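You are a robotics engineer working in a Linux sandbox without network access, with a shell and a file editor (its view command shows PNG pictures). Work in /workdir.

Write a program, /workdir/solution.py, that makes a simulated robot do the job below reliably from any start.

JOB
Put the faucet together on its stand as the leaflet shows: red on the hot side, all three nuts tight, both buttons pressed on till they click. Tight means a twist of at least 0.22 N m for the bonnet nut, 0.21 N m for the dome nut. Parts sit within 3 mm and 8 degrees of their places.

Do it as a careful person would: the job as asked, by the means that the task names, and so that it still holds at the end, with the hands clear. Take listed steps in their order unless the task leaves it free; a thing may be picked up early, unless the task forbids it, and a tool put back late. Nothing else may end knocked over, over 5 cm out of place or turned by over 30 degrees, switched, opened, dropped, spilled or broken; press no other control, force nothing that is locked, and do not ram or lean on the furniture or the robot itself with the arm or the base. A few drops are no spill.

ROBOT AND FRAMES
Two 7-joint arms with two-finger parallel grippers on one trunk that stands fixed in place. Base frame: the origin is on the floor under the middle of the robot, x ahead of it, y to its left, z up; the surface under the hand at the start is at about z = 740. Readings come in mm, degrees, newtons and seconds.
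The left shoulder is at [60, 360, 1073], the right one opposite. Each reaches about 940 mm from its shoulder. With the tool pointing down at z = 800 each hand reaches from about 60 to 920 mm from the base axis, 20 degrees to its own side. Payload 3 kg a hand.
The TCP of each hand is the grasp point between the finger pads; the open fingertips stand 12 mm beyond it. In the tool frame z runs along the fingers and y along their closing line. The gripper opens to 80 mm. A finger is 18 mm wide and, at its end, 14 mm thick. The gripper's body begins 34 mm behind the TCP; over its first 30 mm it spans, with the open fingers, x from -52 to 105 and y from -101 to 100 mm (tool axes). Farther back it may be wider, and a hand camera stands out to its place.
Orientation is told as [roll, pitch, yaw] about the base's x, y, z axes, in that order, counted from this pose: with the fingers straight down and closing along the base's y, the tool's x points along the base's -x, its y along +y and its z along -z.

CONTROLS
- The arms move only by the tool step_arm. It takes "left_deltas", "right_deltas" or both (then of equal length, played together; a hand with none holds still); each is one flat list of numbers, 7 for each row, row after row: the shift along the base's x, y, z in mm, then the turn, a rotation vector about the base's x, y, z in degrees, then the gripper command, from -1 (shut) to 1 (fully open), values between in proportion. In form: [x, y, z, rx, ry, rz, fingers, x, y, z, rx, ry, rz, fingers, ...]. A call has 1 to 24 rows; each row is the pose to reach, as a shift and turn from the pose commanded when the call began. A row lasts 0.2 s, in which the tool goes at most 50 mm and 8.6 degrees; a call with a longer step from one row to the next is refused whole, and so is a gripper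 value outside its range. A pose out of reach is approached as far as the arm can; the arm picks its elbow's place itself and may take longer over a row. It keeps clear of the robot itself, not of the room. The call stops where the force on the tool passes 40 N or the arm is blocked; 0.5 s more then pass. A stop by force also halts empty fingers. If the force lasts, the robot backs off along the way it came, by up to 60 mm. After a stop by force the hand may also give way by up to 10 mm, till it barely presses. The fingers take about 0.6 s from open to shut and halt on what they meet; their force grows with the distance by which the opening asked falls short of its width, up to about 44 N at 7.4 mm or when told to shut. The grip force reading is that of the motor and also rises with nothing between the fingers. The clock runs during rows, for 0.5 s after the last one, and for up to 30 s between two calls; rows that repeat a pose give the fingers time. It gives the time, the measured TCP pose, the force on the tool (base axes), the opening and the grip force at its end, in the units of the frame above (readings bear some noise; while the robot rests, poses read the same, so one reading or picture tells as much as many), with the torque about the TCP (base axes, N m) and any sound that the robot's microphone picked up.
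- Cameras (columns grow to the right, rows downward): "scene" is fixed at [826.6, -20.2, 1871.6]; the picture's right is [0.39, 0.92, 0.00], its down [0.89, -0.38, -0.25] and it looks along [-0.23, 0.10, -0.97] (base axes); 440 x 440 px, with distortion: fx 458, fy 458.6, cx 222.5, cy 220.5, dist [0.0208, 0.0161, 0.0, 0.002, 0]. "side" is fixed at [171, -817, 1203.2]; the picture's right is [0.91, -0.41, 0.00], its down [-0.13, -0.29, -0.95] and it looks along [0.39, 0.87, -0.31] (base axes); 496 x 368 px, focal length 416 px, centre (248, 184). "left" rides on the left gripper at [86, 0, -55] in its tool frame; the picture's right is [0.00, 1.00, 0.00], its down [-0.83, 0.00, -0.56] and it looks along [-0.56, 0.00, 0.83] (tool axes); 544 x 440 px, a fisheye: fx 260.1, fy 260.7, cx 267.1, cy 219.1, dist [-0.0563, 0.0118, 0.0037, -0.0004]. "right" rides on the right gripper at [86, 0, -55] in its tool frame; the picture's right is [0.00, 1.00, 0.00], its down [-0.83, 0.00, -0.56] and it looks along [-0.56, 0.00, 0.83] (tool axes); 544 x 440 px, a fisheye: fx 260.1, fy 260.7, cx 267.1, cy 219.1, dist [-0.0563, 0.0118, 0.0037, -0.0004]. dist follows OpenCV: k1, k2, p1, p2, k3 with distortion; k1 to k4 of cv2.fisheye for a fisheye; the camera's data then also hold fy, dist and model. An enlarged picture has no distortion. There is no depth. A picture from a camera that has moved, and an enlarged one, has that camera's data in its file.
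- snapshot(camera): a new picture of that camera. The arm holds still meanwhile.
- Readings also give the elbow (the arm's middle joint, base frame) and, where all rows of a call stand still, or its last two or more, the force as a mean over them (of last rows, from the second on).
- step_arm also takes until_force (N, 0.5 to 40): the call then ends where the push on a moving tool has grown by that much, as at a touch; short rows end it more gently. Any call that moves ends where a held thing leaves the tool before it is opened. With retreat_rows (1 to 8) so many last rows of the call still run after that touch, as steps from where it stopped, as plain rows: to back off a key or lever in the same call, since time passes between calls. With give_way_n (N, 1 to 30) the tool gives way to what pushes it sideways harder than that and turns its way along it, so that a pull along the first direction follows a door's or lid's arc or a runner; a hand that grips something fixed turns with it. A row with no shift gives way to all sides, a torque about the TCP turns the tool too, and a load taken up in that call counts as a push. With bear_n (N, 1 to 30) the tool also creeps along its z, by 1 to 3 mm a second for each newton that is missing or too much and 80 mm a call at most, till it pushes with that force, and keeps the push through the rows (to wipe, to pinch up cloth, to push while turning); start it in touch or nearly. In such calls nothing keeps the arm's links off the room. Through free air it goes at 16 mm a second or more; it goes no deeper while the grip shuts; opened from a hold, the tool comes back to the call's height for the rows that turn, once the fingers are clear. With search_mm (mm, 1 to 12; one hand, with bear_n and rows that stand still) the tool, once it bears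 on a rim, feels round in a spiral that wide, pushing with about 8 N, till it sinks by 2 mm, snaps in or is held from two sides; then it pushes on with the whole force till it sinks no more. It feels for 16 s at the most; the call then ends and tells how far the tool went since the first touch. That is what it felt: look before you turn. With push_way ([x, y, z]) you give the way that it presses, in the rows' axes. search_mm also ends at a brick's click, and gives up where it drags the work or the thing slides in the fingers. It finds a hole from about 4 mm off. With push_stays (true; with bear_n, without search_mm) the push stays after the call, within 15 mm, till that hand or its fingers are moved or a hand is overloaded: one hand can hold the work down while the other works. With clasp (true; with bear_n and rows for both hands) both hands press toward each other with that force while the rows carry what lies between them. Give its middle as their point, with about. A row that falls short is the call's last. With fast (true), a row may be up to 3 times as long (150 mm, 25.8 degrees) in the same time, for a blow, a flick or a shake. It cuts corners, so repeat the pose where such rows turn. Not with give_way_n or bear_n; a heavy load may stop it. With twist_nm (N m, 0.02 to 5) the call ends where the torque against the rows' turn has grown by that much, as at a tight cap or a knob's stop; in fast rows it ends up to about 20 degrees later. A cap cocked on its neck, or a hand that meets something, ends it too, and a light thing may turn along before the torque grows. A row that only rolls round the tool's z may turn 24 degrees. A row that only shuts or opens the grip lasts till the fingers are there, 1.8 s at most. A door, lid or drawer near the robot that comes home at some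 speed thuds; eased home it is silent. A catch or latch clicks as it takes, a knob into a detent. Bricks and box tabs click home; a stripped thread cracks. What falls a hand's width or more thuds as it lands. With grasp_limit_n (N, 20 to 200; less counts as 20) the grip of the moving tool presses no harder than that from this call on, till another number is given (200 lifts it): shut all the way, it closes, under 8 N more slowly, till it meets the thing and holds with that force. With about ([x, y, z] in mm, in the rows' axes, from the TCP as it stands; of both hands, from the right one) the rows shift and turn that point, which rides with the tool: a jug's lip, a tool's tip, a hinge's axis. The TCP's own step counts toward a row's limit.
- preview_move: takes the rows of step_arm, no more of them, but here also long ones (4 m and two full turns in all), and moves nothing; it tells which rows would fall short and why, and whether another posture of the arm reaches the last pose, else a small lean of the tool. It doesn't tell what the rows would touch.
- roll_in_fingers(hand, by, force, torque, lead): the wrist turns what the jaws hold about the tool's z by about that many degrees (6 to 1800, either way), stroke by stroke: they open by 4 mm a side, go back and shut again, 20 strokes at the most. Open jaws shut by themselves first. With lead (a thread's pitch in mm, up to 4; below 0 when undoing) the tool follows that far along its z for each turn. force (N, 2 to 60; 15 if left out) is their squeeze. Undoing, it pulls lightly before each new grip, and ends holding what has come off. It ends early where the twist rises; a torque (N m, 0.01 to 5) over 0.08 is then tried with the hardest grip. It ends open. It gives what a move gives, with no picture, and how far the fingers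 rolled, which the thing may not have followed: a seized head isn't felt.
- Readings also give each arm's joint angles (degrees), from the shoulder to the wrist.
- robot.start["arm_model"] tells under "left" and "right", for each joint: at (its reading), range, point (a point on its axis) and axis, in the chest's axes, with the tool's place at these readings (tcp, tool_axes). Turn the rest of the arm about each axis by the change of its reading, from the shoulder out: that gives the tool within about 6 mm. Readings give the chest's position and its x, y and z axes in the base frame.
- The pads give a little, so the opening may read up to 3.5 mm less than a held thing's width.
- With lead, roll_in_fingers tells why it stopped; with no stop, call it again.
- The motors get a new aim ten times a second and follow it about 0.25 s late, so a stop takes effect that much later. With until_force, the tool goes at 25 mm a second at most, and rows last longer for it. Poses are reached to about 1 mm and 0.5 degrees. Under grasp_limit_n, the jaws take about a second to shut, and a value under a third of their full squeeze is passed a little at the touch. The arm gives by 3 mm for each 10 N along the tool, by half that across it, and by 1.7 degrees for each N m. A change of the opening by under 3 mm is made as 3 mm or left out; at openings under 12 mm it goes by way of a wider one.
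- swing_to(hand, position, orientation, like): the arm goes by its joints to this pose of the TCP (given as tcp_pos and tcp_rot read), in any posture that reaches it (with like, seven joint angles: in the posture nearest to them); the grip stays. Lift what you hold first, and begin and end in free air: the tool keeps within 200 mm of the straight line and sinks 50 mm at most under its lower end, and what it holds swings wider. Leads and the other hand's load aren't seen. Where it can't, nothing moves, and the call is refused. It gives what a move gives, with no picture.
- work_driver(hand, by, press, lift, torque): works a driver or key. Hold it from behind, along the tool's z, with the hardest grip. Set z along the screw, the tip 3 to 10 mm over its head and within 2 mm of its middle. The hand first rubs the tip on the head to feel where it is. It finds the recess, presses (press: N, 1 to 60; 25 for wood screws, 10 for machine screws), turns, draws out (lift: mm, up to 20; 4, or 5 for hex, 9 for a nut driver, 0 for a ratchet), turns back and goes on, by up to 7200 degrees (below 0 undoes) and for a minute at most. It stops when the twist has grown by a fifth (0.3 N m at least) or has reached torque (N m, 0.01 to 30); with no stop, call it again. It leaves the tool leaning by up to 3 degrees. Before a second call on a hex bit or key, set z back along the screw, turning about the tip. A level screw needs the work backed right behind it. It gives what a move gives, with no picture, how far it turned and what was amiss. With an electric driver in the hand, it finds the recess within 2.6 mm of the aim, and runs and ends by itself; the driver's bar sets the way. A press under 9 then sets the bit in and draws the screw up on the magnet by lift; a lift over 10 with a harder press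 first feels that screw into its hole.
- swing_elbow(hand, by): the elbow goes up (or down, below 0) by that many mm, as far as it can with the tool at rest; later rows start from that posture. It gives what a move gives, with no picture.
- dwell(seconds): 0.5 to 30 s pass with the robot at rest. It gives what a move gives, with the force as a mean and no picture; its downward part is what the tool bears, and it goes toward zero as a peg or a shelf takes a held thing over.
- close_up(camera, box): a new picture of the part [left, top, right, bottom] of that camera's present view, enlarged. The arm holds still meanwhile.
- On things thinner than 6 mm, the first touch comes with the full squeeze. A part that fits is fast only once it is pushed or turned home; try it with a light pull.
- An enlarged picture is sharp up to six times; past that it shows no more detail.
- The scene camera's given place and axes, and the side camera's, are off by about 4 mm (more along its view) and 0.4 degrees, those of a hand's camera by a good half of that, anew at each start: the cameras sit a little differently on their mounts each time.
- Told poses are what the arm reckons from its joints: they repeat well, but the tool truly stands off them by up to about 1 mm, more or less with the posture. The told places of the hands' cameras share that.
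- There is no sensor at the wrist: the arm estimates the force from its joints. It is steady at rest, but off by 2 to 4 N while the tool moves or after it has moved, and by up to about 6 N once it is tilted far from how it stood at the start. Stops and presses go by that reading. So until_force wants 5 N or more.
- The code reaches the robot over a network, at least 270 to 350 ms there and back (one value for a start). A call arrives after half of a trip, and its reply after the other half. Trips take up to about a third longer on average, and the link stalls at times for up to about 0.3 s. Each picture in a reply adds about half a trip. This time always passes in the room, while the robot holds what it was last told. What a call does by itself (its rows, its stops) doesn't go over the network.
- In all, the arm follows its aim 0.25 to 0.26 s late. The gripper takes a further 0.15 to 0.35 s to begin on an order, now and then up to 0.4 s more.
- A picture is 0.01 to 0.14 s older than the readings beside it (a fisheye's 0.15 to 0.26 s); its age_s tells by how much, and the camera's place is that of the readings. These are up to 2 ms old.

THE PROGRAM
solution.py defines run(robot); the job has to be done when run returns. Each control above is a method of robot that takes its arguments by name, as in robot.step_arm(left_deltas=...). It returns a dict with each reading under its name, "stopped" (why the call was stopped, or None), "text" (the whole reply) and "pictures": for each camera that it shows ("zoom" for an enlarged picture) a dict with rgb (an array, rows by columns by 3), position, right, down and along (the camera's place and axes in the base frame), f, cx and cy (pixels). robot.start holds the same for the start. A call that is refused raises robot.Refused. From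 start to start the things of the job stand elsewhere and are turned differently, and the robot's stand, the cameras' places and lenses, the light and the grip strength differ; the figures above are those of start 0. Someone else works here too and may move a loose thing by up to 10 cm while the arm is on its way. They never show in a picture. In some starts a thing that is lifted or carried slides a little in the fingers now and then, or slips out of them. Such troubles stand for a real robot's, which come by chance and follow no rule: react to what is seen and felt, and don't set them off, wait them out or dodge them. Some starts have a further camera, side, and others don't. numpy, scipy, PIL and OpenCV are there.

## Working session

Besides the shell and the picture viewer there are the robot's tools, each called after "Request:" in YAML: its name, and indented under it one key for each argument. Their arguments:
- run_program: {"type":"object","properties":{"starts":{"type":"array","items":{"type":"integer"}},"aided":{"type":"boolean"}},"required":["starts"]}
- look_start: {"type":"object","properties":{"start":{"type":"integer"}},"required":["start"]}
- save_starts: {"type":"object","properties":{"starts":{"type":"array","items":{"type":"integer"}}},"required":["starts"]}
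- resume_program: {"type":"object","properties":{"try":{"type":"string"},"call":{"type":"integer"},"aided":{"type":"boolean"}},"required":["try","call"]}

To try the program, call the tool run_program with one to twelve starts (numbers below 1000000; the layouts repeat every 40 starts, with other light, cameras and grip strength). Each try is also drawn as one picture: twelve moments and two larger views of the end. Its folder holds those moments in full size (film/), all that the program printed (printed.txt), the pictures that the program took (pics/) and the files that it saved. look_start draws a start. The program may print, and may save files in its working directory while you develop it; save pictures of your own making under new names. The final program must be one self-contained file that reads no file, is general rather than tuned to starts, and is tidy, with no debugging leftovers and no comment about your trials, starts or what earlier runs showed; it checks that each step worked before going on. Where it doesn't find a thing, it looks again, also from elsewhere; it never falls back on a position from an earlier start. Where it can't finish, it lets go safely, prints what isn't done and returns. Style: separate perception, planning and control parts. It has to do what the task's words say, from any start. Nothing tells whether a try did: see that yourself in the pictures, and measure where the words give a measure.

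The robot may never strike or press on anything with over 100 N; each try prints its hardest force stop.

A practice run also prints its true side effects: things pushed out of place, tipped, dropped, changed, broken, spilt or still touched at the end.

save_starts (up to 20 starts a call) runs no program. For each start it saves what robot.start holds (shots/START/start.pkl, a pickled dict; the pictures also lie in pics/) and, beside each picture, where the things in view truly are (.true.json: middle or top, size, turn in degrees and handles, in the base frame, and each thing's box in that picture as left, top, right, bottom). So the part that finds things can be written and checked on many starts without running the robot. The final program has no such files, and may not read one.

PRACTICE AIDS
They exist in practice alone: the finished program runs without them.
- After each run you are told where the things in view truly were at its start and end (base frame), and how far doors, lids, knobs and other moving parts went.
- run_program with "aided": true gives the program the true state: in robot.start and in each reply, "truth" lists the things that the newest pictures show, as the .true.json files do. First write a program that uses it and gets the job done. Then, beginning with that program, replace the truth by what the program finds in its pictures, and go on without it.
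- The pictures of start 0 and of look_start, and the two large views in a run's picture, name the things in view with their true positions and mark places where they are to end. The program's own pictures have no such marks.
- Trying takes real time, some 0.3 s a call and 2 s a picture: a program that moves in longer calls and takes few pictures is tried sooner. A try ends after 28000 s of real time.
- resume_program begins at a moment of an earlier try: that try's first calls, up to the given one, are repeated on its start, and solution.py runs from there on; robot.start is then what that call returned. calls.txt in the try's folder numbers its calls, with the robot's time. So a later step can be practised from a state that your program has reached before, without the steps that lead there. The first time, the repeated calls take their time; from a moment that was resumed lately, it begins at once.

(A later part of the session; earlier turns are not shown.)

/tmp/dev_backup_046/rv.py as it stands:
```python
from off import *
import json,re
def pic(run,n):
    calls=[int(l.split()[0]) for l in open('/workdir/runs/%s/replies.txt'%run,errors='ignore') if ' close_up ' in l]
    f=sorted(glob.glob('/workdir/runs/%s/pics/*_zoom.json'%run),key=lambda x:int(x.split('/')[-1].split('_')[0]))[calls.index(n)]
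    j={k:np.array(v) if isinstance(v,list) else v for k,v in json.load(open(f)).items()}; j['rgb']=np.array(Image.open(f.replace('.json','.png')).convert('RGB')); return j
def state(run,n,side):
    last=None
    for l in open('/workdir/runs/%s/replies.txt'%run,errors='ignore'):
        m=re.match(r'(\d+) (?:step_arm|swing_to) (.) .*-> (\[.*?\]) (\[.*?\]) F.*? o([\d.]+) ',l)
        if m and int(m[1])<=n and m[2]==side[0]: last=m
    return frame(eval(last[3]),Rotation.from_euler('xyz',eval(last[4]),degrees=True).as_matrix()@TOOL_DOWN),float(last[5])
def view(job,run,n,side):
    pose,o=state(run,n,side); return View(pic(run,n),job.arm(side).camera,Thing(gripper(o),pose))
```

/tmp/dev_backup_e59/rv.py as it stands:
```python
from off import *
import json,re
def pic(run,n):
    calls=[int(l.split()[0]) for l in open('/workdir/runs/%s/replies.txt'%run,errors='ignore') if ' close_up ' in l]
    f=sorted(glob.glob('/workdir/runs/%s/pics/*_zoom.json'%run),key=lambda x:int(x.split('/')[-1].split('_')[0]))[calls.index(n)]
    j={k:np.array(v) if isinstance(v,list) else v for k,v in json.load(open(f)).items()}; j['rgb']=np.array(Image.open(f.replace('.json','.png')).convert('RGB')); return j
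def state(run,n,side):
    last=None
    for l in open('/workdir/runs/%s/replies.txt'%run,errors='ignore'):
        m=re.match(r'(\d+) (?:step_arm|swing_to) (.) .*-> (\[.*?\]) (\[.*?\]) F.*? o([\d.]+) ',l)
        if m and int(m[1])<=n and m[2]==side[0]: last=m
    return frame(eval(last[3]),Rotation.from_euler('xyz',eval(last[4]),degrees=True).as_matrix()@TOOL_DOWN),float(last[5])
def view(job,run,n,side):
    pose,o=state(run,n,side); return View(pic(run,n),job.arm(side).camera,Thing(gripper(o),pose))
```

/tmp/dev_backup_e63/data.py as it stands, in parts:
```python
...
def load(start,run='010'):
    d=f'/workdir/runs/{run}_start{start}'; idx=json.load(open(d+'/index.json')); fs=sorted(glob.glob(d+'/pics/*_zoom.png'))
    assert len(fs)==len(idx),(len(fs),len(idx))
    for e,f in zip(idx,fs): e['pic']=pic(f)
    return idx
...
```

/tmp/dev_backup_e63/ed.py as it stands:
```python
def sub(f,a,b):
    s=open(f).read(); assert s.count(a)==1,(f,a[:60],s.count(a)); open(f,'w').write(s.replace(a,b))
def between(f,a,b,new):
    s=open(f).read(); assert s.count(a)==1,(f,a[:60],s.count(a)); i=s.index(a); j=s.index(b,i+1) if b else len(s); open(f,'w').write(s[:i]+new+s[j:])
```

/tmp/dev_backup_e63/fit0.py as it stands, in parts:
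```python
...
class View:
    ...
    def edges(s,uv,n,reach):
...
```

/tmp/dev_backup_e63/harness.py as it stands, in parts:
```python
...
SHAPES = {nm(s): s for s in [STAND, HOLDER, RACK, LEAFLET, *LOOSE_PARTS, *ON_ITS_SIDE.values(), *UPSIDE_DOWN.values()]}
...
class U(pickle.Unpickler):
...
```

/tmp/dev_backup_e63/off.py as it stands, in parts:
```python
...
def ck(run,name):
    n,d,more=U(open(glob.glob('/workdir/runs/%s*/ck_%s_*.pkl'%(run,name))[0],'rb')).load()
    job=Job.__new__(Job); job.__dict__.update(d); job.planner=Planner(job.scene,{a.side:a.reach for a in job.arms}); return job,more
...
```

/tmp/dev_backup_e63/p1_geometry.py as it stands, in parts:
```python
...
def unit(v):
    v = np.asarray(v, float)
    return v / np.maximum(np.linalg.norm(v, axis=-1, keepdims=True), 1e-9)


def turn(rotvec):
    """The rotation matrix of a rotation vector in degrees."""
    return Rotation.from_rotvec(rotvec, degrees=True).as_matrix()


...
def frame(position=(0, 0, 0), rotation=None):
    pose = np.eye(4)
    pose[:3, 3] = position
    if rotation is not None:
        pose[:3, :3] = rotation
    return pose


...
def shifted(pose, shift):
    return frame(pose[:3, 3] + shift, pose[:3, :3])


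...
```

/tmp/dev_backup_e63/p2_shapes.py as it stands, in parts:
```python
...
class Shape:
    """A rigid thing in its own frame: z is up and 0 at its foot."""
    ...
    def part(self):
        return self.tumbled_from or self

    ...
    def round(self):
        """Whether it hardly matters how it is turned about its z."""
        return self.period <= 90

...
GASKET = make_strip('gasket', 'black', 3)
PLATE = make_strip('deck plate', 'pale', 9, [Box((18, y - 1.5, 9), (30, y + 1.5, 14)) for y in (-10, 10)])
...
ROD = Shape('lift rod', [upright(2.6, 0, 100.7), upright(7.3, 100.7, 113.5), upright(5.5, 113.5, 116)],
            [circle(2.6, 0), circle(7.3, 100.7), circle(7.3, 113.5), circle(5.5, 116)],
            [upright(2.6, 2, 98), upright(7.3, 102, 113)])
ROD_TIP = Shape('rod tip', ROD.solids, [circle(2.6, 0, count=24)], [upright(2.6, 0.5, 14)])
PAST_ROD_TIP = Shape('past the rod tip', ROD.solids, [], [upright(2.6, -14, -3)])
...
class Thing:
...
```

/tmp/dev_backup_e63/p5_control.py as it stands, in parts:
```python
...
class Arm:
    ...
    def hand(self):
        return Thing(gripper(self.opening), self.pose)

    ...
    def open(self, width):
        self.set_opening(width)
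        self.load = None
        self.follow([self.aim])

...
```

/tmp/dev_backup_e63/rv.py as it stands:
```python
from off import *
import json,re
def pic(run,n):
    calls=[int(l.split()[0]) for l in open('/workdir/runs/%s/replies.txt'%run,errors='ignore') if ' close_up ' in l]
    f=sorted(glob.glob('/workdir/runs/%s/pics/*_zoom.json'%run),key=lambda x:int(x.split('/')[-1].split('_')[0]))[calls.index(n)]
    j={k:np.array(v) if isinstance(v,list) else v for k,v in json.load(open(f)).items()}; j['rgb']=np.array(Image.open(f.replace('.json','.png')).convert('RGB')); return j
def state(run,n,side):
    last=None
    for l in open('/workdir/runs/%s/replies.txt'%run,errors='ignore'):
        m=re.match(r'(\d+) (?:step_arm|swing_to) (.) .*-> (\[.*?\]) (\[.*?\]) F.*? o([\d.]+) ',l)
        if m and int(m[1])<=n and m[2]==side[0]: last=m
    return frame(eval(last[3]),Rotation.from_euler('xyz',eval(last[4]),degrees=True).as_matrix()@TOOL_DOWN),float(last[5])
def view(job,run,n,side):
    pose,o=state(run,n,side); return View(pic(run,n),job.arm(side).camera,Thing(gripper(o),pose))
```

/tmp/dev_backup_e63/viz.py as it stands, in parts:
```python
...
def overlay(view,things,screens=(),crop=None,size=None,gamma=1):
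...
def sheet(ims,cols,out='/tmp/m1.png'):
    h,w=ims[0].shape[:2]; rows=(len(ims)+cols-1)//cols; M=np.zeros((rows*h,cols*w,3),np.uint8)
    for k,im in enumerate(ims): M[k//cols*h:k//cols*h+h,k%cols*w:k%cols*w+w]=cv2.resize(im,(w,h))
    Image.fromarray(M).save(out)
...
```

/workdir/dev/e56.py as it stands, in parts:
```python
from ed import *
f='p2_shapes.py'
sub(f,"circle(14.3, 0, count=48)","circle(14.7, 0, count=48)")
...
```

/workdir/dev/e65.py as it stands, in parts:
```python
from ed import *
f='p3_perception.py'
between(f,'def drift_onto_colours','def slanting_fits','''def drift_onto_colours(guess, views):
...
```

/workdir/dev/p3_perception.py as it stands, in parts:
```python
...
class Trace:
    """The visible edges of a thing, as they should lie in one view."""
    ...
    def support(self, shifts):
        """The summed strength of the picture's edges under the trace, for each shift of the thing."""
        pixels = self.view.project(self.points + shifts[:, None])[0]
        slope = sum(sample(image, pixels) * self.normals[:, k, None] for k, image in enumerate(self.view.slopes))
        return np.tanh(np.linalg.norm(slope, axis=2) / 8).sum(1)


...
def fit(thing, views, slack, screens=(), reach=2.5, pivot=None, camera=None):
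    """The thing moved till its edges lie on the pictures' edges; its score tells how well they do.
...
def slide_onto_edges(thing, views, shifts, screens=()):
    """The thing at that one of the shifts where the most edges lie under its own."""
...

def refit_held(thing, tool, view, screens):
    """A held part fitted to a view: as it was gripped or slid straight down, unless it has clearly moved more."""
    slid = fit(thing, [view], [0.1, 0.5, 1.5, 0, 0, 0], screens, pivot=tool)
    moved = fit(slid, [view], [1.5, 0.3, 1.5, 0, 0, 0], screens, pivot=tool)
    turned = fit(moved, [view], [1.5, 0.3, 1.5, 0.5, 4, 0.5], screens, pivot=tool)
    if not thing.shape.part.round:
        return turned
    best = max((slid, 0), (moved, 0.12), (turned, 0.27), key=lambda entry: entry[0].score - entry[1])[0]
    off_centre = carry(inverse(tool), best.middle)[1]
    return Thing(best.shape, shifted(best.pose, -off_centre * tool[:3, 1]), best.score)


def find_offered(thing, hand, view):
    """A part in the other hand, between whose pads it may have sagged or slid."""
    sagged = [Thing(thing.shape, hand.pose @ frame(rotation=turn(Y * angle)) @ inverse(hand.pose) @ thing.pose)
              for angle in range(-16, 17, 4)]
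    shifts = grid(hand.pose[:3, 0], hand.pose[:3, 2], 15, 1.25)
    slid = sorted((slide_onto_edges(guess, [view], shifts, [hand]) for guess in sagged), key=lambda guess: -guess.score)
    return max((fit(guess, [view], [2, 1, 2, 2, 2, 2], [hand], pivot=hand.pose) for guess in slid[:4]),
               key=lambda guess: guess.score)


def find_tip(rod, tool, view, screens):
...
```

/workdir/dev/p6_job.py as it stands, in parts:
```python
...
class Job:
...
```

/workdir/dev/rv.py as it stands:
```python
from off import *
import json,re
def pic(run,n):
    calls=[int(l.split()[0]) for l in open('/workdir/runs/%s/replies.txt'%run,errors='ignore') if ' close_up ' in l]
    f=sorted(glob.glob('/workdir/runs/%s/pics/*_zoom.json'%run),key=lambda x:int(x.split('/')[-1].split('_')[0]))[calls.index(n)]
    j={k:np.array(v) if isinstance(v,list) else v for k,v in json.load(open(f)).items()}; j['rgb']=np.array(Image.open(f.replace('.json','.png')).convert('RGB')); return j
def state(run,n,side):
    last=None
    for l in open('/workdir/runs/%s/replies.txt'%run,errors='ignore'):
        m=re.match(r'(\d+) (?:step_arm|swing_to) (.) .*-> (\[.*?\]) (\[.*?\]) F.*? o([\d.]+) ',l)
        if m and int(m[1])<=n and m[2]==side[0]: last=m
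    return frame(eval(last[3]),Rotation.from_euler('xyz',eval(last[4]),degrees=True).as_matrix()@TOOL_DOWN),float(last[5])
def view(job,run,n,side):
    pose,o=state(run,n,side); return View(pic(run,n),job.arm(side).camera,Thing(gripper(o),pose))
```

```bash
cd /workdir/dev; cat > t48.py <<'E'
import glob,re,numpy as np,collections
n=0; errs=collections.defaultdict(list)
for d in sorted(glob.glob('/workdir/runs/04[4-7]_start*')+glob.glob('/workdir/runs/054_start*')):
    prev=None
    for l in open(d+'/printed.txt',errors='ignore'):
        if '] pick' in l: prev=None
        m=re.search(r'in hand (.*?)@.* t([\d.]+) s([\d.]+) shift \[(.*?)\] turn ([\d.]+) (?:err|ERR) \[(.*?)\] tilt (\d+)',l)
        if m:
            n+=1
            sh=np.array(m[4].split(),float); e=np.array(m[6].split(),float)
            errs[m[1]].append([np.hypot(*e[:2]),e[2],float(m[3])])
            if m[1]!='spout' and (abs(float(m[2])-int(m[7]))>2.5 or abs(e[2])>2.6 or sh[2]>2.5 or float(m[3])<0.4): print(d[14:],l.split()[0],m[1],'t',m[2],'true',m[7],'s',m[3],'shift',sh,'turn',m[5],'err',e,'| before',prev)
            prev=(m[3],e.tolist())
print(n)
for k,v in errs.items(): v=np.array(v); print(k,len(v),'xy',np.percentile(v[:,0],[50,90,100]).round(1),'z',np.percentile(v[:,1],[0,10,50,90,100]).round(1),'s',np.percentile(v[:,2],[0,5,50]).round(2))
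E
python t48.py | cut -c1-210 | head -90
```

```text
046_start14 [116] deck plate t 2.2 true 4 s 0.27 shift [ 2.74 -0.2   2.16] turn 1.89 err [0.8 1.7 6.1] | before ('0.78', [0.0, -0.2, 1.3])
046_start14 [132] deck plate t 0.2 true 1 s 0.80 shift [-0.29 -0.16  3.69] turn 0.30 err [ 0.3 -1.2  1.1] | before ('0.74', [0.6, -0.1, 1.3])
046_start14 [244] valve seat t 0.0 true 0 s 0.36 shift [-0.12  1.01  0.06] turn 0.00 err [-0.5 -1.5 -0.2] | before None
046_start16 [145] deck plate t 2.9 true 0 s 0.58 shift [-0.07  0.49  0.55] turn 0.26 err [0.  0.1 0.9] | before None
046_start16 [148] deck plate t 0.3 true 3 s 0.67 shift [-0.96 -1.05  1.36] turn 0.40 err [0.3 0.9 0.1] | before ('0.58', [0.0, 0.1, 0.9])
046_start16 [209] valve seat t 0.1 true 0 s 0.36 shift [-0.13 -0.63  0.04] turn 0.00 err [-0.9  1.7  0.2] | before None
046_start17 [112] deck plate t 2.4 true 4 s 0.37 shift [-1.55 -0.14  3.53] turn 2.41 err [-3.  -2.2  2.3] | before ('0.87', [0.9, 0.1, 0.3])
054_start14 [220] valve seat t 15.1 true 0 s 0.59 shift [ 1.22 -0.01 -3.15] turn 15.11 err [-1.5 -0.1  2.2] | before None
054_start14 [222] valve seat t 15.1 true 0 s 0.56 shift [-0.   -0.    0.18] turn 0.00 err [-2.  -0.1  2.1] | before ('0.59', [-1.5, -0.1, 2.2])
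054_start14 [225] valve seat t 5.2 true 10 s 0.53 shift [0.   0.   0.75] turn 0.00 err [2.  1.2 2.3] | before ('0.56', [-2.0, -0.1, 2.1])
054_start14 [244] valve seat t 0.2 true 1 s 0.55 shift [-3.21  0.    2.74] turn 0.00 err [ 0.5  1.5 -1.5] | before ('0.45', [0.5, -1.8, 0.9])
054_start14 [1152] lift rod t 2.7 true 1 s 0.48 shift [ 6.02 -0.25 -0.17] turn 3.14 err [-1.6 -2.9 10.7] | before ('0.68', [-0.1, -0.4, -0.2])
054_start14 [1156] lift rod t 0.2 true 2 s 0.46 shift [ 0.1  -0.02  0.59] turn 0.09 err [-1.6 -3.4 10.3] | before ('0.48', [-1.6, -2.9, 10.7])
054_start14 [1163] lift rod t 0.2 true 2 s 0.49 shift [0.45 0.37 0.73] turn 0.27 err [-1.7 -2.5 10.2] | before ('0.46', [-1.6, -3.4, 10.3])
054_start14 [1167] lift rod t 0.7 true 3 s 0.56 shift [ 0.1   0.81 -0.19] turn 0.49 err [-1.1 -3.6 10.5] | before ('0.49', [-1.7, -2.5, 10.2])
054_start17 [1293] handle t 0.1 true 0 s 0.26 shift [-0.    0.   -1.07] turn 0.00 err [ 0.3 -1.   7.4] | before ('0.90', [-0.6, -0.9, 0.9])
054_start17 [1308] handle t 0.3 true 0 s 0.23 shift [-0.   -0.    0.33] turn 0.00 err [ 0.8 -1.7  7. ] | before ('0.26', [0.3, -1.0, 7.4])
054_start17 [1319] handle t 0.8 true 0 s 0.82 shift [-1.22  0.01  5.85] turn 1.15 err [ 0.8 -0.5  0. ] | before ('0.23', [0.8, -1.7, 7.0])
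054_start19 [152] valve seat t 0.0 true 0 s 0.36 shift [ 0.05  0.   -0.03] turn 0.00 err [-0.8 -0.1  0.5] | before None
054_start41 [115] deck plate t 1.1 true 0 s 0.37 shift [-0.72 -0.11 -0.39] turn 2.42 err [-39.6  -7.6   4.1] | before None
054_start41 [119] deck plate t 0.3 true 1 s 0.29 shift [ 0.64 -0.26  0.44] turn 0.12 err [ -1.5 -39.6   4.6] | before ('0.37', [-39.6, -7.6, 4.1])
054_start41 [128] deck plate t 0.6 true 2 s 0.31 shift [ 0.14 -0.21  0.32] turn 0.60 err [ -1.5 -40.1   4.2] | before ('0.29', [-1.5, -39.6, 4.6])
054_start41 [135] deck plate t 3.3 true 2 s 0.36 shift [-2.87  0.14  1.6 ] turn 3.42 err [ -0.5 -43.1   3. ] | before ('0.31', [-1.5, -40.1, 4.2])
054_start41 [149] deck plate t 0.6 true 0 s 0.37 shift [0.71 0.51 0.31] turn 0.19 err [  0.9 -42.1   0.7] | before ('0.36', [-0.5, -43.1, 3.0])
054_start41 [166] deck plate t 0.4 true 0 s 0.35 shift [-2.29  0.08 -0.13] turn 0.44 err [  0.9 -44.7   0.9] | before ('0.37', [0.9, -42.1, 0.7])
054_start41 [187] deck plate t 0.2 true 1 s 0.35 shift [ 0.68 -0.31  0.44] turn 0.05 err [  0.4 -44.4   0.4] | before ('0.35', [0.9, -44.7, 0.9])
054_start41 [200] deck plate t 0.2 true 0 s 0.37 shift [-1.21  0.16 -0.83] turn 0.39 err [  0.5 -45.1   1.2] | before ('0.35', [0.4, -44.4, 0.4])
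054_start41 [216] deck plate t 0.7 true 0 s 0.34 shift [-0.43 -0.12  0.41] turn 0.51 err [  0.3 -45.    0.2] | before ('0.37', [0.5, -45.1, 1.2])
054_start43 [255] trim sleeve t 0.1 true 1 s 0.17 shift [-0.01 -0.   -0.84] turn 0.00 err [16.3 15.7 30.3] | before ('0.82', [-0.3, -0.1, 0.6])
644
gasket 49 xy [0.8 1.6 2.1] z [-1.9 -1.  -0.4  0.3  0.6] s [0.52 0.58 0.7 ]
deck plate 67 xy [ 0.9 40.2 45.1] z [0.1 0.5 1.1 1.8 6.1] s [0.27 0.34 0.76]
valve seat 80 xy [1.2 2.2 3.1] z [-2.2 -1.2  0.2  1.   2.3] s [0.36 0.41 0.55]
handle 65 xy [0.9 1.8 4.1] z [-0.8 -0.1  0.4  1.   7.4] s [0.23 0.62 0.82]
red cartridge 37 xy [0.9 1.7 2.9] z [-1.  -0.6  0.   0.7  2.5] s [0.64 0.7  0.85]
trim sleeve 78 xy [ 0.9  2.1 22.6] z [-1.1 -0.2  0.6  1.1 30.3] s [0.17 0.75 0.82]
blue cartridge 40 xy [0.8 1.4 1.8] z [-0.9 -0.4  0.2  2.   2.2] s [0.65 0.68 0.88]
bonnet nut 57 xy [0.6 1.6 3.4] z [-0.6 -0.2  0.5  0.9  1.4] s [0.74 0.74 0.88]
spout 74 xy [ 2.7  7.2 11.3] z [-15.3  -4.6  -1.6  -0.    0.9] s [0.49 0.56 0.75]
red button 31 xy [0.9 1.5 2.1] z [-0.4 -0.2  0.2  0.9  1.4] s [0.68 0.76 0.9 ]
blue button 25 xy [1.2 1.6 1.9] z [-0.4 -0.1  0.4  0.8  1.6] s [0.67 0.74 0.88]
lift rod 38 xy [1.4 3.  3.8] z [-0.8 -0.2  0.1  4.  10.7] s [0.46 0.49 0.7 ]
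blue cartridge/side 3 xy [2.3 2.3 2.3] z [-0.1 -0.   0.3  0.3  0.3] s [0.8  0.81 0.91]
```

```bash
cd /workdir/dev; export OMP_NUM_THREADS=1; cat t39.py; python t39.py | cut -c1-250 | head -30; grep -a -n "" /workdir/runs/054_start43/printed.txt | sed -n '/\[24[0-9]\] pick/,+14p' | cut -c1-230 | head -30
```

```text
import glob,re,numpy as np
for d in sorted(glob.glob('/workdir/runs/04[1-7]_start*')):
    L=open(d+'/printed.txt',errors='ignore').read().split('\n'); stand=None
    try: R={int(l.split()[0]):l for l in open(d+'/replies.txt',errors='ignore') if l[0].isdigit()}
    except: continue
    for i,l in enumerate(L):
        if 'calibrated' in l: stand=np.array(l.split('@[')[1].split(']')[0].split(),float)
        if '] pick ' in l: pk=l
        if 'TROUBLE' in l and ('left the tool' in L[i-1] or 'slipped' in L[i-1]):
            n=int(l[1:l.index(']')]); m=[R[k] for k in range(n,n-3,-1) if '->' in R.get(k,'')][0]; p=np.array(eval(m.split('-> ')[1].split(']')[0]+']'))
            name=pk.split('pick ')[1].split('@')[0]; nxt=[x for x in L[i:] if '] pick '+name.split('/')[0] in x][:1]
            print(d[14:],name,'from',pk.split('@[')[1].split(']')[0],'at',p.round(),'rel',(p-stand)[:2].round(),'next',nxt[0].split('pick ')[1][:52] if nxt else None)
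041_start5 red cartridge from 910.  284.6 740.  at [906. 286. 824.] rel [281. 286.] next red cartridge@[909.8 284.  740. ] y-0.0 t0.0 s0.75 l
041_start5 spout from  653.7 -320.4  754.4 at [ 574. -218.  915.] rel [ -51. -218.] next spout@[ 592.9 -307.7  755.5] y-53.5 t90.7 s0.59 righ
041_start8 red cartridge from 674.  342.6 740.  at [674. 342. 818.] rel [ 48. 343.] next red cartridge@[674.1 343.3 740. ] y0.0 t0.0 s0.79 le
044_start5 spout from  442.5 -206.5  754.9 at [ 358. -161.  786.] rel [-268. -161.] next spout@[ 436.3 -202.1  756.6] y-65.0 t91.3 s0.64 left
044_start8 deck plate from 568.5 313.5 741.  at [565. 313. 785.] rel [-60. 313.] next deck plate@[567.3 313.3 740.2] y-172.0 t1.0 s0.73 le
044_start8 blue cartridge from 735.9 -36.9 740.  at [736. -37. 818.] rel [111. -37.] next blue cartridge@[736.6 -36.8 740. ] y-0.0 t0.0 s0.62 
044_start8 bonnet nut from 439.4 397.2 740.  at [438. 396. 787.] rel [-187.  396.] next bonnet nut@[441.4 398.5 740. ] y0.9 t0.0 s0.79 left 
045_start10 red cartridge from 530. -40. 740. at [643.  71. 947.] rel [-32.  20.] next red cartridge@[563.   46.2 740. ] y0.0 t0.0 s0.31 le
045_start12 trim sleeve from 810.8  49.8 740.  at [ 448. -102.  877.] rel [-228. -151.] next None
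045_start16 bonnet nut from 588.4 196.6 740.  at [605. 158. 917.] rel [-70. 107.] next bonnet nut@[590.5 195.2 740. ] y-3.5 t0.0 s0.68 righ
046_start14 blue cartridge from 604.6 478.3 740.  at [612. 313. 947.] rel [-13. 214.] next blue cartridge/side@[606.2 388.8 749.9] y-29.2 t90.0
046_start14 spout from  460.  -193.5  756.3 at [417. -67. 992.] rel [-208. -166.] next spout@[362.2 -64.  770.3] y158.5 t89.8 s0.46 right y
046_start15 gasket from 625.5 -99.4 806.9 at [624. -51. 880.] rel [-0. 49.] next None
046_start16 deck plate from 913.4 370.2 741.6 at [888. 287. 912.] rel [213. 236.] next deck plate@[907.8 327.  738.1] y5.5 t1.3 s0.67 left 
046_start16 bonnet nut from 451.3 236.1 740.  at [452. 236. 788.] rel [-223.  184.] next bonnet nut@[452.1 235.9 740. ] y16.5 t0.0 s0.77 righ
046_start17 spout from  366.6 -113.   755.2 at [430. -31. 960.] rel [-194. -132.] next spout@[ 385.8 -127.2  753.9] y-142.9 t94.5 s0.53 rig
046_start19 gasket from 625.2 100.6 805.2 at [624.  39. 853.] rel [ -1. -61.] next None
047_start15 gasket from 692.6 180.4 758.1 at [652.   0. 910.] rel [ 28. 100.] next None
69:[242] pick trim sleeve@[ 871.7 -464.8  740. ] y0.0 t0.0 s0.59 right yaw 7 lean 28 cost 5.21
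70:[252]   gripped 43.80 38.6
71:[253]   in hand trim sleeve@[ 872.7 -465.1  740.6] y0.0 t0.0 s0.82 shift [-0.    0.    0.17] turn 0.00 err [-0.3 -0.1  0.6] tilt 0
72:[255]   in hand trim sleeve@[ 872.3 -465.3  771.3] y-0.0 t0.1 s0.17 shift [-0.01 -0.   -0.84] turn 0.00 ERR [16.3 15.7 30.3] tilt 1
73:[255] set down at [410. -20. 740.]
74:Trouble: the right arm was stopped: stopped in row 1 (right hand): the held thing left the tool; the commanded pose is now the measured one.
75:[256] TROUBLE stops so far: 1, the hardest at 42 N | stopped in row 1 (right hand): the held thing left the tool; the commanded pose is now the measured one
76:[277] survey; missing [] 3
77:[277] shut in spout@[458.7 119.7 755.8] y-60.0 t90.0 s0.00 trim sleeve@[ 854.7 -480.3  740. ] y-0.0 t0.0 s0.65
78:[277] pick spout@[458.7 119.7 755.8] y-60.0 t90.0 s0.00 right yaw 128 lean 3 cost 1.92
79:[286]   gripped 18.70 39.1
80:[287] set down at [458.68  39.69 755.83]
81:[291]     drive [-0.31  0.08  3.1 ] [-0.2  0.2  2. ]
82:[293] pick trim sleeve@[ 854.7 -480.3  740. ] y-0.0 t0.0 s0.65 right yaw 0 lean 20 cost 4.58
83:[302]   gripped 43.90 39.0
```

```bash
cd /workdir/dev; export OMP_NUM_THREADS=1; cat > t49.py <<'E'
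# dataset of in-hand views of round parts and strips: (run, call, side, prior Thing, truth centre)
from rv import *
TRUE = {'gasket': 'deck gasket', 'spout': 'faucet spout', 'handle': 'faucet handle', 'red button': 'red index button', 'blue button': 'blue index button'}
def cases(pattern):
    for d in sorted(glob.glob('/workdir/runs/'+pattern)):
        run=d.split('/')[-1]; job=None
        for l in open(d+'/printed.txt',errors='ignore'):
            m=re.search(r'\] pick .* (left|right) yaw',l)
            if m: side=m[1]; first=True
            m=re.search(r'\[(\d+)\]   in hand (.*?)@\[(.*?)\] y(.*?) t([\d.]+) s([\d.]+) shift \[(.*?)\] turn ([\d.]+) (?:err|ERR) \[(.*?)\] tilt (\d+)',l)
            if m and m[2] not in('spout',) and '/' not in m[2] and float(m[5])<3:
                if job is None:
                    try: job=ck(run,'step1')[0] if False else None
                    except: pass
                    f=sorted(glob.glob(d+'/ck_step1_*'))
                    if not f: break
                    n,dd,more=U(open(f[0],'rb')).load(); job=Job.__new__(Job); job.__dict__.update(dd)
                n=int(m[1])-(m[2]=='lift rod'); sh=SHAPES[m[2]]; tool,o=state(run,n,side)
                pose=frame(np.array(m[3].split(),float),turn(Z*float(m[4]))); e=np.array(m[9].split(),float)
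                yield run,n,side,job,Thing(sh,shifted(pose,-tool[:3,:3]@np.array(m[7].split(),float)*(sh is not ROD))),pose[:3,3]-e,float(m[6])
def pads_down(tool): return unit(-Z+tool[2,1]*tool[:3,1])
def A(thing,tool,v,scr,free):
    down=pads_down(tool); piv=frame(tool[:3,3],np.stack([np.cross(tool[:3,1],down),tool[:3,1],down],1))
    slid=slide_onto_edges(thing,[v],np.arange(-6,15,0.5)[:,None]*down,scr)
    fits=[fit(g,[v],[1.5 if free else 0.1,0.5,1.5,0,0,0],scr,pivot=piv) for g in (thing,slid)]
    best=fits[int(fits[1].score>fits[0].score+0.15)]
    ray=unit(thing.middle-v.eye); sh=np.linalg.lstsq(np.stack([down,ray,tool[:3,1]],1),best.position-thing.position,rcond=None)[0]
    return Thing(thing.shape,shifted(thing.pose,down*sh[0]),best.score),sh
if __name__=='__main__':
    import collections; R=collections.defaultdict(list)
    for run,n,side,job,thing,truth,s in cases('054_start*'):
        if not thing.shape.round: continue
        v=view(job,run,n,side); tool=v.hand.pose; out=[]
        for free in (0,1):
            f,sh=A(thing,tool,v,[],free); out+=[(f.position-truth)[2],f.score]
        out+=[sh[1],(thing.position-truth)[2]]
        R[thing.shape.name].append(out)
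        if abs(out[0])>2 or abs(out[2])>2 or abs(out[5])>2.5: print(run,n,thing.shape.name,np.round(out,2))
    for k,v in R.items(): v=np.array(v); print(k,len(v),'mean',v.mean(0),'sd',v.std(0))
E
time python t49.py | cut -c1-200 | head -70
```

```text
054_start14 1151 lift rod [10.05  0.52 10.32  0.54  1.12 10.7 ]
054_start14 1155 lift rod [ 0.47  0.63  0.06  0.64 -1.29 10.3 ]
054_start14 1162 lift rod [ 0.77  0.66 10.44  0.49  0.02 10.2 ]
054_start14 1166 lift rod [10.38  0.52  9.8   0.55 -1.49 10.5 ]
054_start14 1320 lift rod [-2.13  0.61 -2.97  0.6  -1.99 -0.2 ]
054_start15 260 red cartridge [0.72 0.88 2.39 0.71 5.16 0.82]
054_start17 1293 handle [0.98 0.76 1.18 0.82 3.73 6.33]
054_start17 1308 handle [1.16 0.75 1.32 0.86 3.1  7.33]
054_start17 1319 handle [0.65 0.8  0.85 0.83 3.2  5.84]
054_start17 1430 lift rod [-1.72  0.61 -2.27  0.6  -1.44  0.1 ]
054_start41 401 valve seat [-2.16  0.8  -2.16  0.8   0.12 -1.94]
054_start41 562 blue cartridge [1.03 0.91 2.63 0.72 4.74 1.29]
054_start43 255 trim sleeve [20.83  0.34 20.81  0.41  2.92 29.55]
054_start43 387 blue cartridge [2.1  0.71 2.16 0.71 0.48 1.44]
054_start47 196 valve seat [2.21 0.78 2.31 0.83 1.55 2.07]
054_start47 334 blue cartridge [2.92 0.66 2.72 0.78 5.08 0.64]
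054_start47 1154 lift rod [-2.49  0.54 -3.67  0.52 -3.   -0.1 ]
valve seat 40 mean [0.19 0.59 0.21 0.64 1.3  0.19] sd [0.73 0.12 0.73 0.12 1.3  0.75]
blue cartridge 22 mean [0.47 0.86 0.81 0.83 1.52 0.17] sd [1.   0.08 1.05 0.09 2.3  0.63]
trim sleeve 42 mean [1.04 0.81 1.07 0.83 0.68 1.33] sd [3.14 0.08 3.14 0.07 1.2  4.44]
handle 36 mean [0.38 0.82 0.5  0.84 1.39 0.85] sd [0.45 0.09 0.49 0.08 1.26 1.78]
red cartridge 17 mean [ 0.04  0.86  0.56  0.82  1.61 -0.02] sd [0.61 0.08 0.95 0.09 2.2  0.49]
bonnet nut 28 mean [0.5  0.85 0.6  0.88 0.99 0.52] sd [0.44 0.06 0.45 0.03 1.36 0.49]
red button 20 mean [0.32 0.89 0.31 0.9  0.34 0.42] sd [0.44 0.05 0.43 0.04 0.58 0.58]
blue button 14 mean [0.36 0.88 0.36 0.89 0.14 0.42] sd [0.38 0.05 0.38 0.05 0.84 0.45]
lift rod 25 mean [0.15 0.65 0.62 0.65 0.2  1.72] sd [3.1  0.09 3.7  0.1  1.4  3.81]
real	0m25.303s
user	0m20.418s
sys	0m0.368s
```

```bash
cd /workdir/dev; export OMP_NUM_THREADS=1; cat > t50.py <<'E'
from t49 import *
ims=[]
KNOB=Shape('knob',ROD.solids,ROD.edges[1:],ROD.barrels[1:])
for run,n,side,job,thing,truth,s in cases('054_start*'):
    if thing.shape is not ROD: continue
    v=view(job,run,n,side); tool=v.hand.pose; down=pads_down(tool)
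    k=Thing(KNOB,thing.pose); tr=Trace(v,k); ds=np.arange(-6,15,1.0); sup=tr.support(ds[:,None]*down)/len(tr.own)
    print(run,n,'true slide %.1f'%(thing.position-truth)[2],len(tr.own),'best',ds[sup.argmax()],(sup*100).round().astype(int))
    if run=='054_start14' and n<1170 or run=='054_start47': ims.append(overlay(v,[thing],size=400))
sheet(ims[:8],4)
E
python t50.py | cut -c1-200 | head -40
```

```text
054_start14 1147 true slide -0.2 64 best 1.0 [17 18 19 29 26 29 47 48 35 24 37 37 35 36 31 36 36 41 40 42 36]
054_start14 1151 true slide 10.7 65 best 7.0 [24 24 26 27 25 25 28 29 30 31 27 24 34 43 34 34 33 28 25 32 40]
054_start14 1155 true slide 10.3 62 best 10.0 [22 13 21 26 19 19 23 23 21 22 21 22 33 29 30 44 58 38 21 26 27]
054_start14 1162 true slide 10.2 59 best 9.0 [14 17 26 26 20 21 24 23 23 25 23 29 32 26 37 61 59 31 24 30 28]
054_start14 1166 true slide 10.5 62 best 10.0 [30 23 25 31 24 21 23 23 23 24 24 24 33 28 26 39 54 29 22 26 30]
054_start14 1320 true slide -0.2 66 best 2.0 [16 16 24 25 28 33 34 39 51 43 31 31 35 36 34 37 36 40 37 41 37]
054_start14 1324 true slide 0.2 64 best 2.0 [17 17 21 21 24 28 23 37 57 29 23 25 35 29 29 36 32 34 33 33 35]
054_start14 1328 true slide 0.8 65 best 0.0 [37 42 54 56 37 51 85 69 42 39 47 47 43 42 38 31 34 45 45 37 33]
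054_start15 1121 true slide 0.1 65 best 3.0 [43 36 46 47 40 44 41 44 58 70 36 31 40 52 34 32 36 35 35 32 31]
054_start15 1125 true slide -0.4 69 best 1.0 [47 50 61 55 50 51 55 68 63 44 39 53 55 48 49 46 45 44 42 41 42]
054_start15 1129 true slide 0.2 66 best 0.0 [28 30 37 34 30 39 69 60 38 35 43 42 38 37 31 29 30 30 37 27 24]
054_start17 1430 true slide 0.1 66 best 2.0 [17 21 23 24 28 24 25 38 62 32 31 35 42 39 39 39 36 37 38 38 38]
054_start17 1434 true slide 0.3 66 best 1.0 [34 36 34 35 34 35 53 58 32 31 39 40 39 41 41 37 37 38 39 37 28]
054_start17 1438 true slide 0.1 75 best 1.0 [39 47 51 55 39 42 79 85 48 49 54 57 51 52 51 44 41 47 53 55 46]
054_start19 1188 true slide 0.0 66 best 2.0 [16 20 25 26 33 33 31 37 50 35 32 33 37 30 34 37 37 39 41 38 37]
054_start19 1192 true slide 0.4 65 best 0.0 [41 31 39 37 41 49 52 32 32 36 32 30 34 32 32 33 37 32 28 25 23]
054_start19 1196 true slide -0.1 65 best 0.0 [24 25 33 26 29 43 75 39 37 45 47 46 52 52 48 47 51 51 49 45 41]
054_start42 1234 true slide 0.0 74 best 2.0 [47 52 49 52 54 53 54 59 62 48 47 49 54 49 40 43 46 45 45 43 43]
054_start42 1238 true slide -0.2 68 best 0.0 [40 49 49 42 39 47 80 45 38 45 46 51 56 49 45 48 48 42 48 48 49]
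054_start43 1185 true slide 0.0 65 best 2.0 [31 28 35 38 49 38 25 59 69 29 37 50 42 40 43 43 33 30 28 27 37]
054_start43 1190 true slide 0.6 64 best 1.0 [50 39 45 47 54 30 44 89 43 32 52 51 38 38 41 37 30 32 31 39 40]
054_start43 1194 true slide 0.0 65 best 0.0 [41 40 56 53 36 48 91 37 29 58 54 50 47 46 45 38 35 37 43 46 36]
054_start47 1154 true slide -0.1 64 best 2.0 [43 40 39 46 50 39 36 40 67 57 30 24 38 39 35 31 33 31 32 33 32]
054_start47 1158 true slide 0.6 64 best 1.0 [35 37 42 45 45 45 60 61 49 35 36 41 41 36 41 39 37 38 42 43 35]
054_start47 1162 true slide -0.8 66 best 0.0 [25 29 31 30 28 31 51 45 25 27 42 37 37 34 34 32 35 33 31 24 21]
```

View /tmp/m1.png

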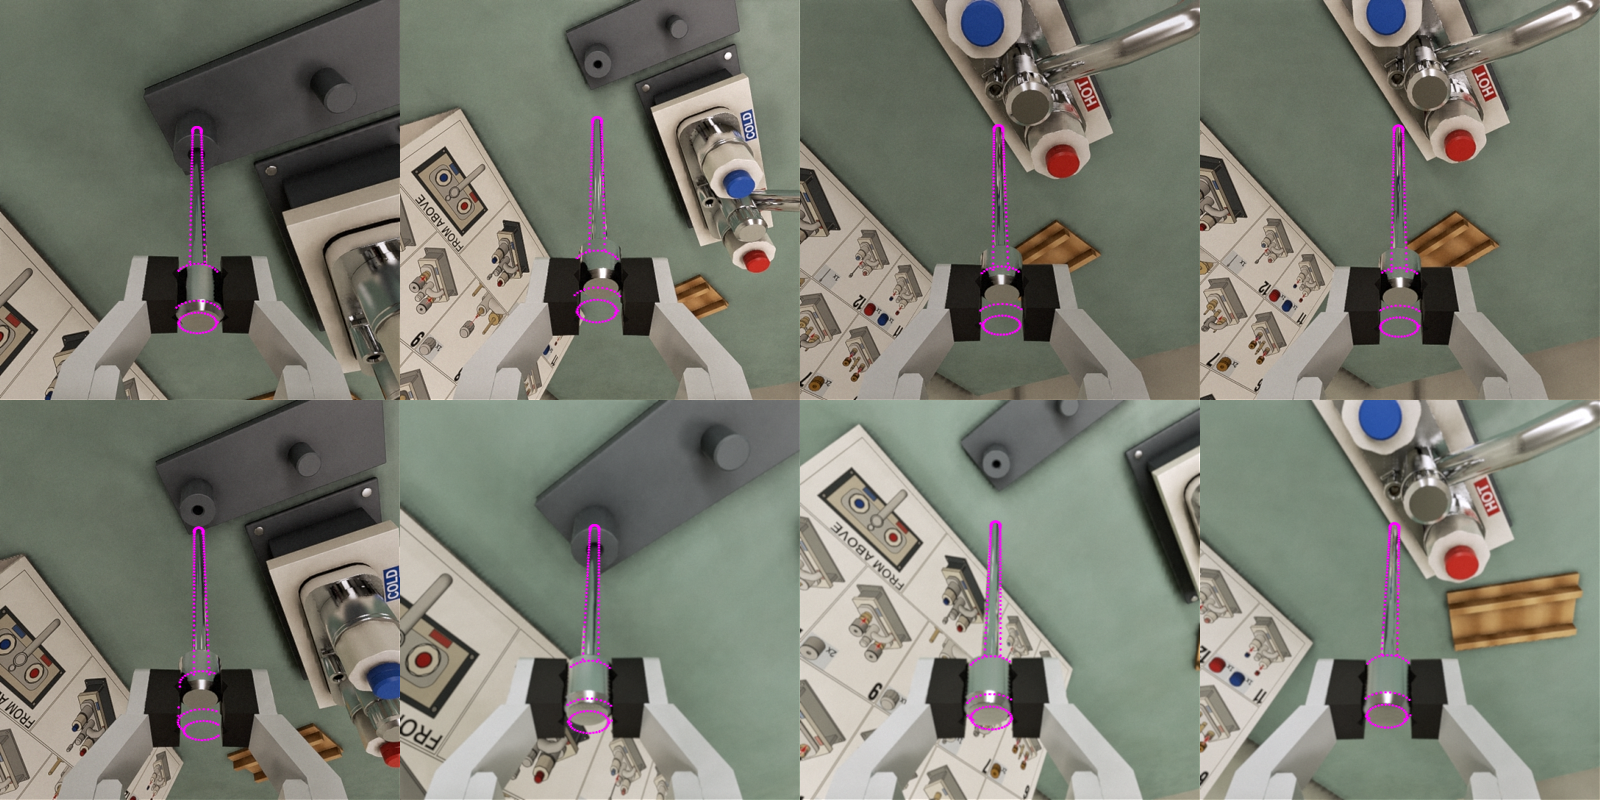

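```bash
cd /workdir/dev; export OMP_NUM_THREADS=1; cp -r /workdir/dev /tmp/dev_backup_e65; cat > e66.py <<'E'
from ed import *
sub('p2_shapes.py',"ROD_TIP = Shape(","ROD_KNOB = Shape('rod knob', ROD.solids, ROD.edges[1:], ROD.barrels[1:])\nROD_TIP = Shape(")
between('p3_perception.py','def refit_held(','def find_offered(','''def refit_held(thing, tool, view, screens):
    """A held part fitted to a view, after it may have slid between the pads.

    A round one is taken to slide only straight down: one view tells too little of its distance and its tilt.
    """
    closing = tool[:3, 1]
    down = unit(closing * closing[2] - Z)
    pivot = frame(tool[:3, 3], np.stack([np.cross(closing, down), closing, down], 1))
    is_round = thing.shape.part.round
    probe = Thing(ROD_KNOB if thing.shape.part is ROD else thing.shape, thing.pose)
    across = np.arange(-60, 60.1, 1.5) if thing.shape in (GASKET, PLATE) else np.zeros(1)
    shifts = (across[:, None, None] * pivot[:3, 0] + np.arange(-6, 15, 0.75)[:, None] * down).reshape(-1, 3)
    fits = [fit(guess, [view], [0.1, 0.5, 1.5, 0, 0, 0], screens, pivot=pivot)
            for guess in (probe, slide_onto_edges(probe, [view], shifts, screens))]
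    if not is_round:
        fits = [fit(guess, [view], [2, 0.3, 2, 0.5, 4, 0.5], screens, pivot=pivot) for guess in fits]
    best = fits[int(fits[1].score > fits[0].score + 0.12)]
    pose = shifted(thing.pose, down * (down @ (best.position - thing.position))) if is_round else best.pose
    return Thing(thing.shape, pose, best.score)


''')
E
python e66.py; cat > t51.py <<'E'
from t49 import *
import collections; R=collections.defaultdict(list)
import sys
for pat in ('046_start1[467]','054_start*'):
  for run,n,side,job,thing,truth,s in cases(pat):
    try: v=view(job,run,n,side)
    except Exception as e: print('skip',run,n); continue
    tool=v.hand.pose
    f=refit_held(thing,tool,v,[]); e=f.position-truth; e0=thing.position-truth
    R[thing.shape.name].append([*(tool[:3,:3].T@e),f.score])
    if abs(e[2])>2.3 or abs(e0[2])>2.5 or np.hypot(*e[:2])>3 or np.hypot(*e0[:2])>4: print(run,n,thing.shape.name,'before',e0,'after',e,'s %.2f (was %.2f)'%(f.score,s))
for k,v in R.items(): v=np.array(v); print(k,len(v),'median',np.median(v,0),'sd',v.std(0))
E
time python t51.py | cut -c1-200 | head -70
```

```text
046_start14 116 deck plate before [-0.4  -0.77  8.26] after [0.26 0.58 6.45] s 0.20 (was 0.27)
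046_start14 132 deck plate before [ 0.45 -0.93  4.79] after [ 0.29 -1.22  1.08] s 0.80 (was 0.80)
046_start16 965 trim sleeve before [ 1.28 -1.68  3.52] after [ 0.6  -1.56  1.52] s 0.79 (was 0.79)
046_start17 112 deck plate before [-0.9  -1.15  5.36] after [-1.4 -1.7  1.9] s 0.46 (was 0.37)
054_start12 301 handle before [ 1.42 -0.18 -0.47] after [ 3.17  0.33 -0.06] s 0.89 (was 0.64)
054_start12 305 handle before [-0.41  0.79 -0.14] after [-3.51  1.67 -0.57] s 0.86 (was 0.87)
054_start14 1151 lift rod before [-1.6 -2.9 10.7] after [-1.78 -2.79 10.02] s 0.52 (was 0.48)
054_start14 1155 lift rod before [-1.6 -3.4 10.3] after [-1.47 -3.47 10.4 ] s 0.46 (was 0.46)
054_start14 1162 lift rod before [-1.7 -2.5 10.2] after [-1.7  -2.52 10.5 ] s 0.48 (was 0.49)
054_start14 1166 lift rod before [-1.1 -3.6 10.5] after [-0.02 -4.06 10.38] s 0.52 (was 0.56)
054_start17 1293 handle before [ 0.3  -1.    6.33] after [ 0.32 -0.99  7.16] s 0.25 (was 0.26)
054_start17 1308 handle before [ 0.8  -1.7   7.33] after [ 0.69 -1.7   6.28] s 0.24 (was 0.23)
054_start17 1319 handle before [ 0.79 -1.75  5.84] after [ 0.68 -8.36  7.66] s 0.37 (was 0.82)
054_start41 115 deck plate before [-38.88  -7.56   3.69] after [-40.89  -7.91   3.41] s 0.36 (was 0.37)
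054_start41 119 deck plate before [ -1.24 -40.22   5.06] after [ -1.39 -39.6    4.65] s 0.28 (was 0.29)
054_start41 128 deck plate before [ -1.29 -40.23   4.52] after [ -1.5  -40.2    4.05] s 0.32 (was 0.31)
054_start41 149 deck plate before [  0.4  -42.82   1.01] after [  1.06 -42.25   0.79] s 0.37 (was 0.37)
054_start41 166 deck plate before [  0.78 -42.41   0.79] after [  0.94 -44.73   0.9 ] s 0.35 (was 0.35)
054_start41 187 deck plate before [  0.73 -45.08   0.83] after [  0.6  -44.57  -0.04] s 0.39 (was 0.35)
054_start41 200 deck plate before [  0.32 -43.89   0.37] after [  0.55 -45.13   1.17] s 0.37 (was 0.37)
054_start41 216 deck plate before [  0.42 -44.57   0.61] after [  0.43 -44.7    0.37] s 0.34 (was 0.34)
054_start41 401 valve seat before [-0.3  -3.08 -1.94] after [-0.28 -3.1  -2.17] s 0.80 (was 0.79)
054_start41 433 valve seat before [0.56 0.61 0.02] after [ 1.65  2.54 -1.19] s 0.69 (was 0.69)
054_start43 255 trim sleeve before [16.68 15.75 29.55] after [16.3  15.67 30.31] s 0.21 (was 0.17)
054_start47 334 blue cartridge before [-0.1   1.85  0.64] after [-0.07  1.73  2.8 ] s 0.66 (was 0.85)
054_start47 1154 lift rod before [ 2.   0.8 -0.1] after [ 1.99  0.78 -2.45] s 0.54 (was 0.67)
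gasket 27 median [-0.09 -0.36  0.49  0.7 ] sd [0.68 0.8  0.46 0.07]
deck plate 40 median [-0.3  -0.02 -1.09  0.74] sd [17.18  0.84  1.05  0.19]
valve seat 58 median [-0.56  0.05 -0.14  0.54] sd [1.09 0.68 0.79 0.13]
red cartridge 23 median [ 0.01 -0.07  0.01  0.88] sd [0.67 0.53 0.53 0.08]
blue cartridge 29 median [-0.13 -0.07 -0.28  0.88] sd [0.82 0.48 0.89 0.09]
bonnet nut 41 median [ 0.08 -0.09 -0.52  0.88] sd [0.7  0.49 0.46 0.05]
trim sleeve 57 median [-0.03 -0.08 -0.63  0.81] sd [4.13 1.83 2.4  0.09]
handle 45 median [-0.09 -0.16 -0.5   0.84] sd [1.69 0.55 1.84 0.15]
blue button 19 median [-0.03 -0.31 -0.35  0.89] sd [1.03 0.6  0.33 0.07]
red button 25 median [ 0.29 -0.01 -0.31  0.9 ] sd [0.75 0.64 0.48 0.06]
lift rod 28 median [-0.7  -0.38  0.35  0.65] sd [1.68 0.84 4.04 0.09]Traceback (most recent call last):
  File "/workdir/dev/e66.py", line 2, in <module>
    sub('p2_shapes.py',"ROD_TIP = Shape(","ROD_KNOB = Shape('rod knob', ROD.solids, ROD.edges[1:], ROD.barrels[1:])\nROD_TIP = Shape(")
    ~~~^^^^^^^^^^^^^^^^^^^^^^^^^^^^^^^^^^^^^^^^^^^^^^^^^^^^^^^^^^^^^^^^^^^^^^^^^^^^^^^^^^^^^^^^^^^^^^^^^^^^^^^^^^^^^^^^^^^^^^^^^^^^^^^^
  File "/workdir/dev/ed.py", line 2, in sub
    s=open(f).read(); assert s.count(a)==1,(f,a[:60],s.count(a)); open(f,'w').write(s.replace(a,b))
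                             ^^^^^^^^^^^^^
AssertionError: ('p2_shapes.py', 'ROD_TIP = Shape(', 2)

real	0m29.082s
user	0m24.372s
sys	0m0.566s
```

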